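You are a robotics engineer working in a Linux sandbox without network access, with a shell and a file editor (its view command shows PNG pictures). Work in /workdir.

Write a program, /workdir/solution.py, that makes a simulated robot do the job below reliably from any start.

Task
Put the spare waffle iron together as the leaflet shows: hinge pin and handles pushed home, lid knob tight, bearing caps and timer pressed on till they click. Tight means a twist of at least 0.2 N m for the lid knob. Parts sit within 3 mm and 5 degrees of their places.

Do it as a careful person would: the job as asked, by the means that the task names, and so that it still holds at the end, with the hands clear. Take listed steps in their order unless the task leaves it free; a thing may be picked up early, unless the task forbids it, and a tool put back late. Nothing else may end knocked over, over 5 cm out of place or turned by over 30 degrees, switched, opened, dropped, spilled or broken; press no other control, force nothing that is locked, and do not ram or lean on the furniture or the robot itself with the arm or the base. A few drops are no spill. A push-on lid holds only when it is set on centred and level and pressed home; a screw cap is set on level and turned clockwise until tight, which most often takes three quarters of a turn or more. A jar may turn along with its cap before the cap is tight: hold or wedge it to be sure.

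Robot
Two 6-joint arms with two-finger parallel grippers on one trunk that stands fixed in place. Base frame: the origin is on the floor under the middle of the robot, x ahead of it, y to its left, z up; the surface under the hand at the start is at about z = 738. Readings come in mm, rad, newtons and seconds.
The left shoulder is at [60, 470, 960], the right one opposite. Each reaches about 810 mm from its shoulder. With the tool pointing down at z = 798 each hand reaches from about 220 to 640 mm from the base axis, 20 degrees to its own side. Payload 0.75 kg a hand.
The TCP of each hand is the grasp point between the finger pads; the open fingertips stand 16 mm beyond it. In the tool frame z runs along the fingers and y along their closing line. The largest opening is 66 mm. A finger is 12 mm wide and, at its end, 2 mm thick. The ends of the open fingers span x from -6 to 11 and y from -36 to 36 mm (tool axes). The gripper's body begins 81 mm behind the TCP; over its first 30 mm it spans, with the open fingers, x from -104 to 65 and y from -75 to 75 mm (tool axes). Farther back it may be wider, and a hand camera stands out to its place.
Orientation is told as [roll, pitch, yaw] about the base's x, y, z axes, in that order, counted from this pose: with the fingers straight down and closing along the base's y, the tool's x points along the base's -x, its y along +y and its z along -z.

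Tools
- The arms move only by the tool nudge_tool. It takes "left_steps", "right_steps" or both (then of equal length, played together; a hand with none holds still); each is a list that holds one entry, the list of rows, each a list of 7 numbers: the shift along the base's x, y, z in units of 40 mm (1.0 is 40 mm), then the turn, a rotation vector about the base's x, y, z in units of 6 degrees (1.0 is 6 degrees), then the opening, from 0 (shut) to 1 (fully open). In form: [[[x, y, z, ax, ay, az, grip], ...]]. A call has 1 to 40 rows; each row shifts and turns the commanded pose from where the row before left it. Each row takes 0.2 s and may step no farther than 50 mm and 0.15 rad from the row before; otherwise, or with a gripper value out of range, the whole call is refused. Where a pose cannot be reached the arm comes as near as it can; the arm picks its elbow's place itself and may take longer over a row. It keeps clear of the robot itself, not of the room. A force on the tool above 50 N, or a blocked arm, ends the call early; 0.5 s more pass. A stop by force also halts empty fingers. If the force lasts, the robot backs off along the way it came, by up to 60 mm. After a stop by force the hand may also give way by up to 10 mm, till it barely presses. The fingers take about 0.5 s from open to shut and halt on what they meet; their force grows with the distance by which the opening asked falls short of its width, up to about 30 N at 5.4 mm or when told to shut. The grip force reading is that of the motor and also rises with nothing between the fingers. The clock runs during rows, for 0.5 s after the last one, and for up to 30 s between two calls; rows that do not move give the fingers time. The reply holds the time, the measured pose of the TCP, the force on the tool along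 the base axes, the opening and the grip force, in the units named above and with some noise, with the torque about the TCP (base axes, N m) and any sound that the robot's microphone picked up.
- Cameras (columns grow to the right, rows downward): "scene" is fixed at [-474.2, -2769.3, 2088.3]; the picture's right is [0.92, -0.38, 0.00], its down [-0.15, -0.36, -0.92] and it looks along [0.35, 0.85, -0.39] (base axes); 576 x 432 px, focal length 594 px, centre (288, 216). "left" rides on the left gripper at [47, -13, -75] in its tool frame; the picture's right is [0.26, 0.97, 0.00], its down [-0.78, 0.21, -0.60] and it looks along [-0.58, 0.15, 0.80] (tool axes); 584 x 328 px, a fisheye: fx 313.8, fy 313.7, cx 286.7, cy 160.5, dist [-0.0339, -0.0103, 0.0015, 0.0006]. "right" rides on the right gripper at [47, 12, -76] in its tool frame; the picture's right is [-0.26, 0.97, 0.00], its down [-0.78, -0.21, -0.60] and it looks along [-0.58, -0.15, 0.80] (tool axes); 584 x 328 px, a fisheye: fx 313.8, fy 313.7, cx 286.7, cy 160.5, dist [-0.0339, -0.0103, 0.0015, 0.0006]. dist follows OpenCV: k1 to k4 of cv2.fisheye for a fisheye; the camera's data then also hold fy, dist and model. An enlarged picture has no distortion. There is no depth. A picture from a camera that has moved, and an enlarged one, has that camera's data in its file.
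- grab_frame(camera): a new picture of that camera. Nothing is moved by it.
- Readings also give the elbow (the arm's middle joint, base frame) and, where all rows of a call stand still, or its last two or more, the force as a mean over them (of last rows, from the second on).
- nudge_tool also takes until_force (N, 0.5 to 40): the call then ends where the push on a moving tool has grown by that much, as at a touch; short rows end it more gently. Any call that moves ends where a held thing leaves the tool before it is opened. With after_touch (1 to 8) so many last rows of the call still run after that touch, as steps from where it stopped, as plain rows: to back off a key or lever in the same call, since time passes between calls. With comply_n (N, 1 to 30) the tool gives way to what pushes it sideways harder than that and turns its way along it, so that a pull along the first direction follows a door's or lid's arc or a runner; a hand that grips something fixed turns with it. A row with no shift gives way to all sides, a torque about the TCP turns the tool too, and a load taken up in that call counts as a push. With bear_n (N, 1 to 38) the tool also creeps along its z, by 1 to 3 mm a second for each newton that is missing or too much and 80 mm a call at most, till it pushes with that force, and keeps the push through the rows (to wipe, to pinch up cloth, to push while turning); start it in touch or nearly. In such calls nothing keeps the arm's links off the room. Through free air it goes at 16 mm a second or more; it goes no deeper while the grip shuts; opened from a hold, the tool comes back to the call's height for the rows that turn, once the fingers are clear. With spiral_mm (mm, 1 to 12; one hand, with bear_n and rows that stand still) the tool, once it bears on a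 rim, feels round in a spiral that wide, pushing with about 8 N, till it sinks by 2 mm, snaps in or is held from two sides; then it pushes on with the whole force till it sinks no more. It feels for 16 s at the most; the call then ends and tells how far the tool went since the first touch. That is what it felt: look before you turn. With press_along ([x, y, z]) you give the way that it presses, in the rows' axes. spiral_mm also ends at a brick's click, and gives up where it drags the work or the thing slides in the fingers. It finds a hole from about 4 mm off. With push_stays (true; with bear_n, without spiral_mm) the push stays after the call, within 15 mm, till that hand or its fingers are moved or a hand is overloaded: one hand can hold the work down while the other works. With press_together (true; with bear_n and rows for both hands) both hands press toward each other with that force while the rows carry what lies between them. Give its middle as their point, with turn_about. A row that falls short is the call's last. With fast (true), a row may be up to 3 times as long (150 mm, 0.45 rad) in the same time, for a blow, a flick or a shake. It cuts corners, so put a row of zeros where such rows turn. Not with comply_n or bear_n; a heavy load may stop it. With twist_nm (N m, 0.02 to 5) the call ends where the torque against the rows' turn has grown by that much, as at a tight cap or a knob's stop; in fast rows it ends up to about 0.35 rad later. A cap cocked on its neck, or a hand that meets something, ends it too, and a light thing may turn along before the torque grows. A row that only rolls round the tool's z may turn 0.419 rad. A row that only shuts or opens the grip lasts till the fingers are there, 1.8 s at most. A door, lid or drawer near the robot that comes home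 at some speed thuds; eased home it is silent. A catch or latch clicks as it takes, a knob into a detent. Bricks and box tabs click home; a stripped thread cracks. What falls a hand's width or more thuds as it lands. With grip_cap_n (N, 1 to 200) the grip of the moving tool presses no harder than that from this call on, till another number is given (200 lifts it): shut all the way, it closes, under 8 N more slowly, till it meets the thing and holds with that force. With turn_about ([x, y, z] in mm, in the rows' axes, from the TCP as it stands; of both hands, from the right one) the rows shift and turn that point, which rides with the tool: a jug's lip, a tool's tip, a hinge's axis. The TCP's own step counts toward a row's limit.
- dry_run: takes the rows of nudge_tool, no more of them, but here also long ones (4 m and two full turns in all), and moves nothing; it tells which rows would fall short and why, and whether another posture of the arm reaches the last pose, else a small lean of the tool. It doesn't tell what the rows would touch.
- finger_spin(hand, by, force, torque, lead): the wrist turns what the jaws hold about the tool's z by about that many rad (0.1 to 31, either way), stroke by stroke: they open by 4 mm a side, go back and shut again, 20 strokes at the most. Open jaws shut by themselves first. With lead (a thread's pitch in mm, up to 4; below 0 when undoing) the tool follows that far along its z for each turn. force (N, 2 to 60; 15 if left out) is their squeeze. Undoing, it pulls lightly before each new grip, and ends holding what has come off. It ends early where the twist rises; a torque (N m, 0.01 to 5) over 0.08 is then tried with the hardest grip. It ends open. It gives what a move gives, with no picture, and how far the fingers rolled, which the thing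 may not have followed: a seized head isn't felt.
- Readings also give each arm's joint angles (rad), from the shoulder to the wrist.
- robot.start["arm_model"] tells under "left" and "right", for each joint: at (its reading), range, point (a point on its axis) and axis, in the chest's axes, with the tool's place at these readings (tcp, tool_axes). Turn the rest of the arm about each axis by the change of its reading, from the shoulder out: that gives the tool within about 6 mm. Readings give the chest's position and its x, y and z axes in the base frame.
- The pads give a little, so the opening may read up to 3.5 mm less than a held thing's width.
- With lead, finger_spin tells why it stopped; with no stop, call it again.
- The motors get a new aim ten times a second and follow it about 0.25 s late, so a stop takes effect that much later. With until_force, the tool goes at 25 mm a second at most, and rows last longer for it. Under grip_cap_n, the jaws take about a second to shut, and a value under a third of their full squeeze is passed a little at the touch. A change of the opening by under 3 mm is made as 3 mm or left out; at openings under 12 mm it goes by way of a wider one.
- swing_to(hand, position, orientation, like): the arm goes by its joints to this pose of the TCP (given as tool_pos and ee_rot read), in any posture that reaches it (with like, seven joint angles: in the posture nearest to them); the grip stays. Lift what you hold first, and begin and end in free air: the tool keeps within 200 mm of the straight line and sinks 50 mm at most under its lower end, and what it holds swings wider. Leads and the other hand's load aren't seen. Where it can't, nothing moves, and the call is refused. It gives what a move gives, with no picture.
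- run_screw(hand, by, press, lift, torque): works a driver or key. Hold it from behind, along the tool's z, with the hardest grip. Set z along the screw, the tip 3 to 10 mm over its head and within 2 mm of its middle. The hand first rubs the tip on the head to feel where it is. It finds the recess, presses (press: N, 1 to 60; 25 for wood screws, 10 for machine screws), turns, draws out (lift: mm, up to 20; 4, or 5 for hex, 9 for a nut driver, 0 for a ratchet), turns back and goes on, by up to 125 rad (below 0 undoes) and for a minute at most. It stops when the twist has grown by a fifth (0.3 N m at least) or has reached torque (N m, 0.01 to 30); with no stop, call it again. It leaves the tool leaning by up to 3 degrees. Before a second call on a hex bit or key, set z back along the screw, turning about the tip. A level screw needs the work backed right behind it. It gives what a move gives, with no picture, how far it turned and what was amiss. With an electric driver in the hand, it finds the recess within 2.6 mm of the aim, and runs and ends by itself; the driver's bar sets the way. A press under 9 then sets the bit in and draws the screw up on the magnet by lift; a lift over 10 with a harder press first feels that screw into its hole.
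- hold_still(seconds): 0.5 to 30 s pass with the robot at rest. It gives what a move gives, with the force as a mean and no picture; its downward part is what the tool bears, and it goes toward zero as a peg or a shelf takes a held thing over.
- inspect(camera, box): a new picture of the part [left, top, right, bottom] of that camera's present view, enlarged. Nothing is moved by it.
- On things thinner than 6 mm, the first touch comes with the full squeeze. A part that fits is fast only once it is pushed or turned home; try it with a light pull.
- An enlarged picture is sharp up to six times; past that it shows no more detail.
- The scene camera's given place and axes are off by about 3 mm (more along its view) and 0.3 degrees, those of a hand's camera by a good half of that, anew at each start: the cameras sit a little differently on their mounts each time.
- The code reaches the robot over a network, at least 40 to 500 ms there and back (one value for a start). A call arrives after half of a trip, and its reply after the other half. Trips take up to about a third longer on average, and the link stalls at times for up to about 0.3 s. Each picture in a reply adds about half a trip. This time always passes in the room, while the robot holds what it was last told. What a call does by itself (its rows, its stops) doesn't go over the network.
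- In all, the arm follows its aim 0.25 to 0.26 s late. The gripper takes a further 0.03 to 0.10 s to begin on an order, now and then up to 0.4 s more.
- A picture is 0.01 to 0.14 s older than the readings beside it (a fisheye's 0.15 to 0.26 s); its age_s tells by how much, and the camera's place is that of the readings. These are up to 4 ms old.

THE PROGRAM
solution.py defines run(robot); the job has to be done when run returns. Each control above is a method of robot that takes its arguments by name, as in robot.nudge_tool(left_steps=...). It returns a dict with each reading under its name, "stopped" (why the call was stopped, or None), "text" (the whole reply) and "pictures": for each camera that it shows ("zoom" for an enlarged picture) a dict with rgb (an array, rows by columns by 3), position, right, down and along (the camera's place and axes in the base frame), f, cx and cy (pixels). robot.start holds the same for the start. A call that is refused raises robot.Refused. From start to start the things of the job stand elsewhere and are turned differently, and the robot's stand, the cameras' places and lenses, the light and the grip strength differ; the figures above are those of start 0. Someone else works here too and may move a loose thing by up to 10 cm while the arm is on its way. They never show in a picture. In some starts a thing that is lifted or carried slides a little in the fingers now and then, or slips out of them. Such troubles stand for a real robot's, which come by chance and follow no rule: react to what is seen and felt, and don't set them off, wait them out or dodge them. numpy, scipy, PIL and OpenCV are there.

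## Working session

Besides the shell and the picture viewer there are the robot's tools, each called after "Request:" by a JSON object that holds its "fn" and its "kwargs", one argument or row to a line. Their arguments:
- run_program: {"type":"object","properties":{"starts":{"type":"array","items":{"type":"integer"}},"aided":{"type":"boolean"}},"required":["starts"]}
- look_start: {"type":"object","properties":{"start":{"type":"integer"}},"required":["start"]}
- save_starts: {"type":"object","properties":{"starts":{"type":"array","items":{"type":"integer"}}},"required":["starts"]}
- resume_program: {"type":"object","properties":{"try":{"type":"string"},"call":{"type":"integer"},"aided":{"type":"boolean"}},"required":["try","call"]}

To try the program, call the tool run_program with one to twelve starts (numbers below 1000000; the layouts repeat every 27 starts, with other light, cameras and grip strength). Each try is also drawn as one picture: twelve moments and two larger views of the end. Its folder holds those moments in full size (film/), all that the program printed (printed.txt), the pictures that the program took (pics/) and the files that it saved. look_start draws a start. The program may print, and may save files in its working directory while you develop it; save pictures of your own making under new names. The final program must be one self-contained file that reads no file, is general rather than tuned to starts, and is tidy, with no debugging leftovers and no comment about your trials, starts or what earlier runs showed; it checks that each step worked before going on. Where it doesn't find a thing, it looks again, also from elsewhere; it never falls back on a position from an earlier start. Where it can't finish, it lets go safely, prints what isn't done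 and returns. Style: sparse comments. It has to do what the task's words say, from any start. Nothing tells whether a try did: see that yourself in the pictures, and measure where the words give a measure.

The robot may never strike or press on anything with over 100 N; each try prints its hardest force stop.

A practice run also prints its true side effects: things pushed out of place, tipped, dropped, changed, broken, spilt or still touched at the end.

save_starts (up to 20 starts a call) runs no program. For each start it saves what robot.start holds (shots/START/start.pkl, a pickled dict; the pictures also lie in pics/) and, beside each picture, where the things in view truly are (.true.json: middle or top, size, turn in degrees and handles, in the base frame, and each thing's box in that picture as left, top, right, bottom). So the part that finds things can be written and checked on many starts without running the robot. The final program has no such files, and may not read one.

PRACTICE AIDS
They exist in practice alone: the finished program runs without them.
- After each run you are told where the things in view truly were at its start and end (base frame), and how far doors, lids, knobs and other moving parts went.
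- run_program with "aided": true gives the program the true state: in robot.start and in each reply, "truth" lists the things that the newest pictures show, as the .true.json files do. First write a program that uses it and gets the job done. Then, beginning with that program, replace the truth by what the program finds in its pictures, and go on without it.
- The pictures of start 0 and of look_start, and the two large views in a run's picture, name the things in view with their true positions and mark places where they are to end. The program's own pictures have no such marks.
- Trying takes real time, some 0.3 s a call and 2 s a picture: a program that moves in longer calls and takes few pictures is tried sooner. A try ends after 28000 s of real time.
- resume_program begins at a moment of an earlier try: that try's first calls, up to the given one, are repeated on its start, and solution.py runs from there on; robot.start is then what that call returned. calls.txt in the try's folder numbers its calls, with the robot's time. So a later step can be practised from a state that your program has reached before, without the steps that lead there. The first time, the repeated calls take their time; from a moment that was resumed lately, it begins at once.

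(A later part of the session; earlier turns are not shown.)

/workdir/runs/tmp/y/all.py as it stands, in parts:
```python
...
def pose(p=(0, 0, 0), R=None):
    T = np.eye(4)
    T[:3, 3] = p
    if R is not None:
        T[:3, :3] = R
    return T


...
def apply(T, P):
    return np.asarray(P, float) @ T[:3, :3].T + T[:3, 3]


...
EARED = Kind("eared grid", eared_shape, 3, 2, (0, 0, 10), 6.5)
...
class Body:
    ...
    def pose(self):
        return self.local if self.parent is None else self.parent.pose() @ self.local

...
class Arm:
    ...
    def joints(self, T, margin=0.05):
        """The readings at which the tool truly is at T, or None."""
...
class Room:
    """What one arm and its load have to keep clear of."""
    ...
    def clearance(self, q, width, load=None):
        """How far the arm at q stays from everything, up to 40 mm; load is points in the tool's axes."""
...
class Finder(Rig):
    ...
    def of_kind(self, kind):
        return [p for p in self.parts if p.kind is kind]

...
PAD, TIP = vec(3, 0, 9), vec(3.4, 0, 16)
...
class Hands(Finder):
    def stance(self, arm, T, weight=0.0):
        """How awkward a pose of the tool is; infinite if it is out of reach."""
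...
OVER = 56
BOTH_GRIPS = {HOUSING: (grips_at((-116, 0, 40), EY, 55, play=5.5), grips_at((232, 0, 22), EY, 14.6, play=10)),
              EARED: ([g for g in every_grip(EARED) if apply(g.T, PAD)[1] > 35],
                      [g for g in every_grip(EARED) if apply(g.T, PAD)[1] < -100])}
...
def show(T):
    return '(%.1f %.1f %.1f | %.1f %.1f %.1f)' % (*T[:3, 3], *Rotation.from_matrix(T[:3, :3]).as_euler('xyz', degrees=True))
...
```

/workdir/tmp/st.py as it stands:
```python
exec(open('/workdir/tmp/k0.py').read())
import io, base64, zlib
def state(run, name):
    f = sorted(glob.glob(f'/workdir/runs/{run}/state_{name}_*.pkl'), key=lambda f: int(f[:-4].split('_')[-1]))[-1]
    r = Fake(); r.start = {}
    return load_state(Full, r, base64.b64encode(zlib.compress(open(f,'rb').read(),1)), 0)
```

```bash
cd /workdir; grep -n "stage_eared" -B6 -A22 src/m_job.py | sed -n 1,90p; grep -n "def attempt" -A32 src/*.py | head -60; cat > tmp/c3.py <<'EOF'
exec(open('/workdir/tmp/st.py').read())
import sys
for run in sys.argv[1:]:
    w=state(run,'s7')
    seat=w.seats[7]; part=seat.part=w.of_kind(EARED)[0]
    print(run,'frame',show(w.frame.pose()),'eared',show(part.pose()),'seat',show(seat.pose()))
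    for arm,grips in zip(w.arms,BOTH_GRIPS[EARED]):
        room=Room(w,arm,False,[part])
        ok=[]
        for g in grips:
            s=[w.stance(arm,T@g.T,EARED.weight/2) for T in (seat.pose(OVER),seat.pose(seat.short))]
            if max(s)<np.inf:
                ok.append((round(g.cost+max(s),2),apply(g.T,PAD)[:2].round(),g.T[:3,2].round(2),round(room.clearance(arm.joints(seat.pose(seat.short+3)@g.T),g.opening),1),arm.joints(seat.pose(OVER)@g.T).round(2)))
        print(arm.hand,len(ok),'of',len(grips))
        for o in sorted(ok,key=lambda o:o[0])[:14]: print('  ',*o)
EOF
python tmp/c3.py 060_start70 060_start76 060_start74
```

```text
92-        self.push_home(seat, vec(37, 0, 12))
93-
94-    def fit_eared(self, seat):
95-        """Both hands bring the grid into the housing; then the right one sways its ears into the notches."""
96-        part, arm = seat.part, self.right
97-        if not part.fitted:
98:            self.stage_eared(seat)
99-            self.bring_by_both(seat, arm)
100-            self.leave(self.left)
101-            try:
102-                self.sway_in(arm, seat)
103-            finally:
104-                self.release_by_both(part, seat.base, seat.local)
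105-        self.review(seat)
106-        self.insist(seat, 2.0, 2.8, 1.8)
107-
108-    def sway_in(self, arm, seat):
109-        part, held = seat.part, inv(seat.part.local)
110-        ear = apply(held, PAD)
111-        arm.borne /= 2
112-        for k in range(4):
113-            self.advance(arm, lambda: seat.pose() @ held, -EZ, 4.0, 2.0, step=3.0)
114-            self.study(arm, seat, 1.5)
115-            self.report(seat)
116-            if seat.holds(1.8, 4, 1.8):
117-                return self.true_up(arm, seat, 1.3)
118-            self.play(arm, [seat.pose(-1) @ pose(ear + 2.5 * np.sin(a / 3) * EX, rz((1.5 + k) * DEG * np.sin(a)))
119-                            @ pose(-ear) @ held for a in np.arange(1, 37) * np.pi / 6], -2 * EZ)
120-
src/dev_log.py:138:    def attempt(self, action, most):
src/dev_log.py-139-        say('#### attempt done=%d' % self.done, (ORDER + (FRAME,))[self.done].name if self.frame.fitted else 'table', 'c%d t%.0f cpu%.0f' % (self.robot.n, self.reply['time'], time.process_time()))
src/dev_log.py-140-        save_state(self, 's%d' % self.done if self.frame.fitted else 'table')
src/dev_log.py-141-        return super().attempt(action, most)
src/dev_log.py-142-    def go_on(self):
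src/dev_log.py-143-        if not self.frame.fitted: self.attempt(self.prepare, 8)
src/dev_log.py-144-        steps = self.steps(); self.assemble(steps[self.done:]); self.check_over(steps)
src/dev_log.py-145-def judge(w):
src/dev_log.py-146-    """the true state against the seats"""
src/dev_log.py-147-    w.robot.grab_frame(camera='scene')
src/dev_log.py-148-    F = [T for k, T, t in w.robot.truth if k is FRAME][0]; ideal = {}
src/dev_log.py-149-    for s in getattr(w, 'seats', []):
src/dev_log.py-150-        B = (F if s.base is w.frame else ideal[s.base.kind]) @ (flat(0, 0, 106) if s.kind is HOUSING else flat(0, 0, s.local[2, 3]) if s.kind in (BOSSED, KNOB) else s.local); ideal[s.kind] = B
src/dev_log.py-151-        _, T, t = min([t for t in w.robot.truth if t[0] is s.kind], key=lambda t: gap(t[1], B)[0])
src/dev_log.py-152-        D = inv(B) @ T
src/dev_log.py-153-        say('JUDGE %-14s %s yaw %.1f height %.1f tilt %d' % (s.kind.name, apply(D, s.kind.shape.middle) - s.kind.shape.middle, wrap(yaw_of(D), 2 * np.pi / (s.kind.turns or 9999)) / DEG, t['foot_top_z'][1] - t['foot_top_z'][0], t['tilt']))
src/dev_log.py-154-def full_run(w, action):
src/dev_log.py-155-    import traceback
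src/dev_log.py-156-    try:
src/dev_log.py-157-        action(); say('FINISHED')
src/dev_log.py-158-    except Exception:
src/dev_log.py-159-        traceback.print_exc(file=OUT); say('FAILED')
src/dev_log.py-160-    try:
src/dev_log.py-161-        w.stand_back(); judge(w)
src/dev_log.py-162-    except Exception:
src/dev_log.py-163-        traceback.print_exc(file=OUT)
src/dev_log.py-164-    finish(w)
src/dev_log.py-165-def run_steps(w, first, last):
src/dev_log.py-166-    w.frame.fitted = True
src/dev_log.py-167-    if not hasattr(w, 'seats'): w.seats = [s for _, s in w.steps()]
src/dev_log.py-168-    for k, (step, _) in enumerate(w.steps()):
src/dev_log.py-169-        if first <= k <= last:
src/dev_log.py-170-            say('#### step', k, step.__name__, 'c%d t%.0f cpu%.0f' % (w.robot.n, w.reply['time'], time.process_time()))
--
src/m_job.py:331:    def attempt(self, action, most):
src/m_job.py-332-        for self.tries in range(most):
src/m_job.py-333-            try:
src/m_job.py-334-                if self.tries:
src/m_job.py-335-                    self.free_hands()
src/m_job.py-336-                if self.tries and self.frame.fitted:
src/m_job.py-337-                    self.find_work()
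src/m_job.py-338-                if self.lost:
src/m_job.py-339-                    self.survey()
src/m_job.py-340-                return action()
src/m_job.py-341-            except Exception as trouble:
src/m_job.py-342-                self.troubled(trouble)
src/m_job.py-343-                if self.tries == most - 1 or isinstance(trouble, Missing):
src/m_job.py-344-                    raise
src/m_job.py-345-                print(f"Trying again: {trouble}.")
src/m_job.py-346-
src/m_job.py-347-    def troubled(self, trouble):
src/m_job.py-348-        pass
src/m_job.py-349-
src/m_job.py-350-    def do_step(self, step, seat):
src/m_job.py-351-        if seat.part is None or not seat.part.fitted:
src/m_job.py-352-            hand = min(SIDE, key=lambda hand: outreach(hand, seat.pose()))
src/m_job.py-353-            loose = [p for p in self.of_kind(seat.kind) if not p.fitted]
src/m_job.py-354-            seat.part = min(loose, key=lambda p: outreach(hand, p.pose()))
src/m_job.py-355-        part = seat.part
src/m_job.py-356-        if self.tries and part.kind in (PAN, BOSSED, LID) and part.parent is self.table:
060_start70 frame (383.7 -127.7 746.2 | 0.1 -0.1 -91.3) eared (636.2 137.0 746.4 | -0.0 0.0 87.9) seat (384.2 -126.5 856.2 | 0.7 -0.1 -91.2)
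left 18 of 194
   1.66 [-54.  64.] [ 0.49  0.41 -0.77] 1.7 [ 0.99  0.71  1.04 -0.13  0.67  0.13]
   1.7 [-64.  54.] [ 0.41  0.49 -0.77] 5.5 [ 1.04  0.66  1.11 -0.35  0.67  0.47]
   1.74 [-42.  73.] [ 0.56  0.32 -0.77] 5.3 [ 0.95  0.78  0.91  0.07  0.73 -0.19]
   1.82 [-73.  42.] [ 0.32  0.56 -0.77] 5.5 [ 1.09  0.65  1.15 -0.53  0.74  0.78]
   1.86 [-64.  54.] [ 0.41  0.49 -0.77] 5.7 [ 1.04  0.65  1.16 -0.36  0.64 -2.67]
   1.88 [-42.  73.] [ 0.56  0.32 -0.77] -0.4 [0.95 0.76 0.96 0.09 0.7  2.94]
   1.9 [-73.  42.] [ 0.32  0.56 -0.77] 4.6 [ 1.09  0.63  1.19 -0.54  0.72 -2.35]
   1.92 [-73.  42.] [ 0.25  0.43 -0.87] 5.2 [ 1.06  0.75  0.89 -0.33  1.01  0.59]
   1.95 [-64.  54.] [ 0.32  0.38 -0.87] 5.6 [ 1.02  0.79  0.82 -0.22  1.    0.34]
   1.95 [-73.  42.] [ 0.25  0.43 -0.87] 5.8 [ 1.07  0.72  0.95 -0.34  0.98 -2.54]
   1.97 [-64.  54.] [ 0.32  0.38 -0.87] 5.7 [ 1.02  0.76  0.89 -0.22  0.96 -2.8 ]
   2.15 [-54.  64.] [ 0.38  0.32 -0.87] 5.5 [ 0.99  0.86  0.69 -0.09  1.04  0.09]
   2.29 [-29.  79.] [ 0.6   0.22 -0.77] 2.3 [ 0.92  0.89  0.69  0.23  0.87 -0.44]
   2.31 [-29.  79.] [ 0.6   0.22 -0.77] 0.1 [0.91 0.86 0.76 0.24 0.84 2.69]
right 14 of 14
   0.1 [   0. -106.] [ 0.  0. -1.] 8.2 [ 1.02  0.25  1.67 -0.06  1.24  0.97]
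   0.19 [   0. -106.] [ 0.  0. -1.] 7.2 [ 1.04  0.23  1.69 -0.06  1.23 -2.16]
   0.2 [   0. -106.] [ 0.   -0.17 -0.98] 7.3 [0.95 0.31 1.59 0.09 1.36 0.86]
   0.27 [   0. -106.] [ 0.    0.17 -0.98] 7.8 [ 1.1   0.2   1.75 -0.23  1.13  1.12]
   0.32 [   0. -106.] [ 0.   -0.17 -0.98] 7.1 [ 0.96  0.3   1.6   0.09  1.35 -2.27]
   0.34 [   0. -106.] [ 0.   -0.34 -0.94] 6.4 [0.89 0.39 1.5  0.22 1.49 0.78]
   0.34 [   0. -106.] [ 0.    0.17 -0.98] 6.8 [ 1.12  0.19  1.77 -0.24  1.13 -2.  ]
   0.46 [   0. -106.] [ 0.    0.34 -0.94] 7.1 [ 1.18  0.17  1.83 -0.43  1.06  1.31]
   0.47 [   0. -106.] [ 0.   -0.34 -0.94] 6.6 [ 0.9   0.37  1.52  0.22  1.48 -2.36]
   0.48 [   0. -106.] [ 0.   -0.5  -0.87] 4.7 [0.83 0.47 1.42 0.33 1.62 0.72]
   0.49 [   0. -106.] [ 0.    0.34 -0.94] 5.9 [ 1.2   0.16  1.84 -0.44  1.06 -1.81]
   0.62 [   0. -106.] [ 0.   -0.5  -0.87] 5.8 [ 0.84  0.46  1.43  0.33  1.62 -2.41]
   0.64 [   0. -106.] [ 0.    0.5  -0.87] 5.2 [ 1.28  0.16  1.91 -0.67  1.03 -1.59]
   0.65 [   0. -106.] [ 0.    0.5  -0.87] 6.3 [ 1.27  0.16  1.9  -0.66  1.03  1.52]
060_start76 frame (366.9 -131.0 749.0 | 0.0 0.0 -91.3) eared (631.2 144.0 748.9 | -0.0 -0.0 89.1) seat (367.6 -130.6 858.6 | 0.9 -0.0 -91.2)
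left 19 of 194
   1.57 [-54.  64.] [ 0.49  0.41 -0.77] 1.7 [ 1.01  0.68  1.07 -0.15  0.68  0.13]
   1.64 [-42.  73.] [ 0.56  0.32 -0.77] 5.3 [ 0.97  0.75  0.95  0.06  0.73 -0.19]
   1.64 [-64.  54.] [ 0.41  0.49 -0.77] 5.5 [ 1.06  0.64  1.14 -0.36  0.7   0.47]
   1.76 [-64.  54.] [ 0.41  0.49 -0.77] 5.7 [ 1.06  0.63  1.18 -0.37  0.67 -2.66]
   1.79 [-73.  42.] [ 0.32  0.56 -0.77] 5.5 [ 1.11  0.63  1.16 -0.53  0.77  0.77]
   1.8 [-42.  73.] [ 0.56  0.32 -0.77] -1.0 [0.96 0.73 1.   0.07 0.7  2.94]
   1.82 [-73.  42.] [ 0.25  0.43 -0.87] 5.2 [ 1.08  0.73  0.91 -0.33  1.03  0.58]
   1.84 [-64.  54.] [ 0.32  0.38 -0.87] 5.5 [ 1.04  0.76  0.85 -0.22  1.01  0.33]
   1.87 [-64.  54.] [ 0.32  0.38 -0.87] 5.7 [ 1.04  0.73  0.92 -0.22  0.97 -2.8 ]
   1.89 [-73.  42.] [ 0.25  0.43 -0.87] 5.7 [ 1.08  0.71  0.97 -0.34  1.   -2.55]
   1.9 [-73.  42.] [ 0.32  0.56 -0.77] 4.6 [ 1.11  0.62  1.2  -0.55  0.75 -2.35]
   2.01 [-54.  64.] [ 0.38  0.32 -0.87] 5.5 [ 1.    0.83  0.73 -0.1   1.04  0.08]
   2.11 [-29.  79.] [ 0.6   0.22 -0.77] 2.3 [ 0.93  0.85  0.75  0.23  0.86 -0.45]
   2.13 [-29.  79.] [ 0.6   0.22 -0.77] -0.4 [0.93 0.83 0.82 0.24 0.82 2.67]
right 14 of 14
   0.1 [   0. -106.] [ 0.  0. -1.] 8.2 [ 1.06  0.19  1.76 -0.03  1.14  1.03]
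   0.18 [   0. -106.] [ 0.  0. -1.] 7.2 [ 1.08  0.18  1.77 -0.03  1.14 -2.09]
   0.21 [   0. -106.] [ 0.   -0.17 -0.98] 7.3 [0.98 0.25 1.68 0.12 1.25 0.91]
   0.28 [   0. -106.] [ 0.    0.17 -0.98] 7.8 [ 1.14  0.14  1.83 -0.21  1.05  1.19]
   0.32 [   0. -106.] [ 0.   -0.17 -0.98] 7.1 [ 1.    0.24  1.69  0.12  1.25 -2.22]
   0.33 [   0. -106.] [ 0.    0.17 -0.98] 6.8 [ 1.16  0.14  1.84 -0.21  1.05 -1.93]
   0.35 [   0. -106.] [ 0.   -0.34 -0.94] 6.4 [0.91 0.32 1.61 0.25 1.38 0.82]
   0.46 [   0. -106.] [ 0.    0.34 -0.94] 7.1 [ 1.23  0.11  1.9  -0.42  0.99  1.38]
   0.47 [   0. -106.] [ 0.   -0.34 -0.94] 6.6 [ 0.93  0.31  1.62  0.25  1.37 -2.31]
   0.48 [   0. -106.] [ 0.    0.34 -0.94] 5.9 [ 1.25  0.11  1.91 -0.42  0.99 -1.74]
   0.49 [   0. -106.] [ 0.   -0.5  -0.87] 4.7 [0.85 0.4  1.53 0.36 1.5  0.75]
   0.62 [   0. -106.] [ 0.   -0.5  -0.87] 5.8 [ 0.87  0.39  1.54  0.37  1.5  -2.38]
   0.63 [   0. -106.] [ 0.    0.5  -0.87] 5.2 [ 1.33  0.11  1.97 -0.64  0.97 -1.52]
   0.65 [   0. -106.] [ 0.    0.5  -0.87] 6.3 [ 1.32  0.11  1.96 -0.64  0.97  1.6 ]
060_start74 frame (343.6 -130.3 741.7 | 0.1 0.1 -98.9) eared (675.6 193.4 741.1 | -0.0 -0.0 83.9) seat (344.1 -129.8 852.1 | 0.3 0.1 -98.7)
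left 20 of 194
   1.59 [-54.  64.] [ 0.49  0.41 -0.77] 1.7 [ 1.02  0.68  1.1  -0.03  0.64 -0.01]
   1.67 [-64.  54.] [ 0.41  0.49 -0.77] 5.5 [ 1.07  0.63  1.19 -0.26  0.62  0.35]
   1.68 [-42.  73.] [ 0.56  0.32 -0.77] 5.3 [ 0.98  0.76  0.96  0.17  0.72 -0.32]
   1.68 [-64.  54.] [ 0.32  0.38 -0.87] 5.5 [ 1.06  0.75  0.92 -0.16  0.94  0.25]
   1.73 [-73.  42.] [ 0.25  0.43 -0.87] 5.2 [ 1.09  0.7   0.99 -0.28  0.95  0.51]
   1.76 [-73.  42.] [ 0.32  0.56 -0.77] 5.5 [ 1.12  0.61  1.23 -0.47  0.67  0.69]
   1.81 [-64.  54.] [ 0.32  0.38 -0.87] 5.7 [ 1.06  0.72  0.97 -0.16  0.91 -2.88]
   1.82 [-42.  73.] [ 0.56  0.32 -0.77] 0.6 [0.98 0.74 1.01 0.18 0.69 2.81]
   1.83 [-73.  42.] [ 0.25  0.43 -0.87] 5.7 [ 1.1   0.68  1.04 -0.29  0.92 -2.62]
   1.88 [-54.  64.] [ 0.38  0.32 -0.87] 5.5 [ 1.02  0.81  0.79 -0.03  0.99 -0.  ]
   1.88 [-64.  54.] [ 0.41  0.49 -0.77] 5.7 [ 1.07  0.62  1.22 -0.27  0.59 -2.78]
   1.91 [-73.  42.] [ 0.32  0.56 -0.77] 4.6 [ 1.12  0.6   1.27 -0.49  0.65 -2.43]
   2.16 [-29.  79.] [ 0.6   0.22 -0.77] 2.3 [ 0.95  0.87  0.75  0.31  0.88 -0.55]
   2.18 [-29.  79.] [ 0.6   0.22 -0.77] 0.8 [0.95 0.85 0.81 0.32 0.84 2.57]
right 14 of 14
   0.12 [   0. -106.] [ 0.  0. -1.] 8.2 [1.06 0.19 1.77 0.07 1.19 1.23]
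   0.17 [   0. -106.] [ 0.  0. -1.] 7.2 [ 1.08  0.19  1.77  0.07  1.18 -1.9 ]
   0.25 [   0. -106.] [ 0.   -0.17 -0.98] 7.3 [0.98 0.24 1.71 0.24 1.27 1.09]
   0.27 [   0. -106.] [ 0.    0.17 -0.98] 7.8 [ 1.15  0.16  1.81 -0.11  1.13  1.39]
   0.29 [   0. -106.] [ 0.    0.17 -0.98] 6.8 [ 1.17  0.16  1.82 -0.11  1.13 -1.73]
   0.33 [   0. -106.] [ 0.   -0.17 -0.98] 7.1 [ 0.99  0.23  1.72  0.24  1.27 -2.04]
   0.4 [   0. -106.] [ 0.   -0.34 -0.94] 6.4 [0.9  0.29 1.66 0.39 1.37 0.97]
   0.44 [   0. -106.] [ 0.    0.34 -0.94] 5.9 [ 1.26  0.16  1.86 -0.32  1.1  -1.55]
   0.45 [   0. -106.] [ 0.    0.34 -0.94] 7.1 [ 1.24  0.16  1.86 -0.31  1.1   1.58]
   0.5 [   0. -106.] [ 0.   -0.34 -0.94] 6.6 [ 0.92  0.29  1.67  0.39  1.37 -2.15]
   0.54 [   0. -106.] [ 0.   -0.5  -0.87] 4.7 [0.84 0.36 1.61 0.52 1.47 0.89]
   0.58 [   0. -106.] [ 0.    0.5  -0.87] 5.2 [ 1.34  0.17  1.9  -0.52  1.12 -1.35]
   0.63 [   0. -106.] [ 0.    0.5  -0.87] 6.3 [ 1.33  0.17  1.9  -0.52  1.12  1.77]
   0.65 [   0. -106.] [ 0.   -0.5  -0.87] 5.8 [ 0.85  0.35  1.62  0.52  1.48 -2.24]
```

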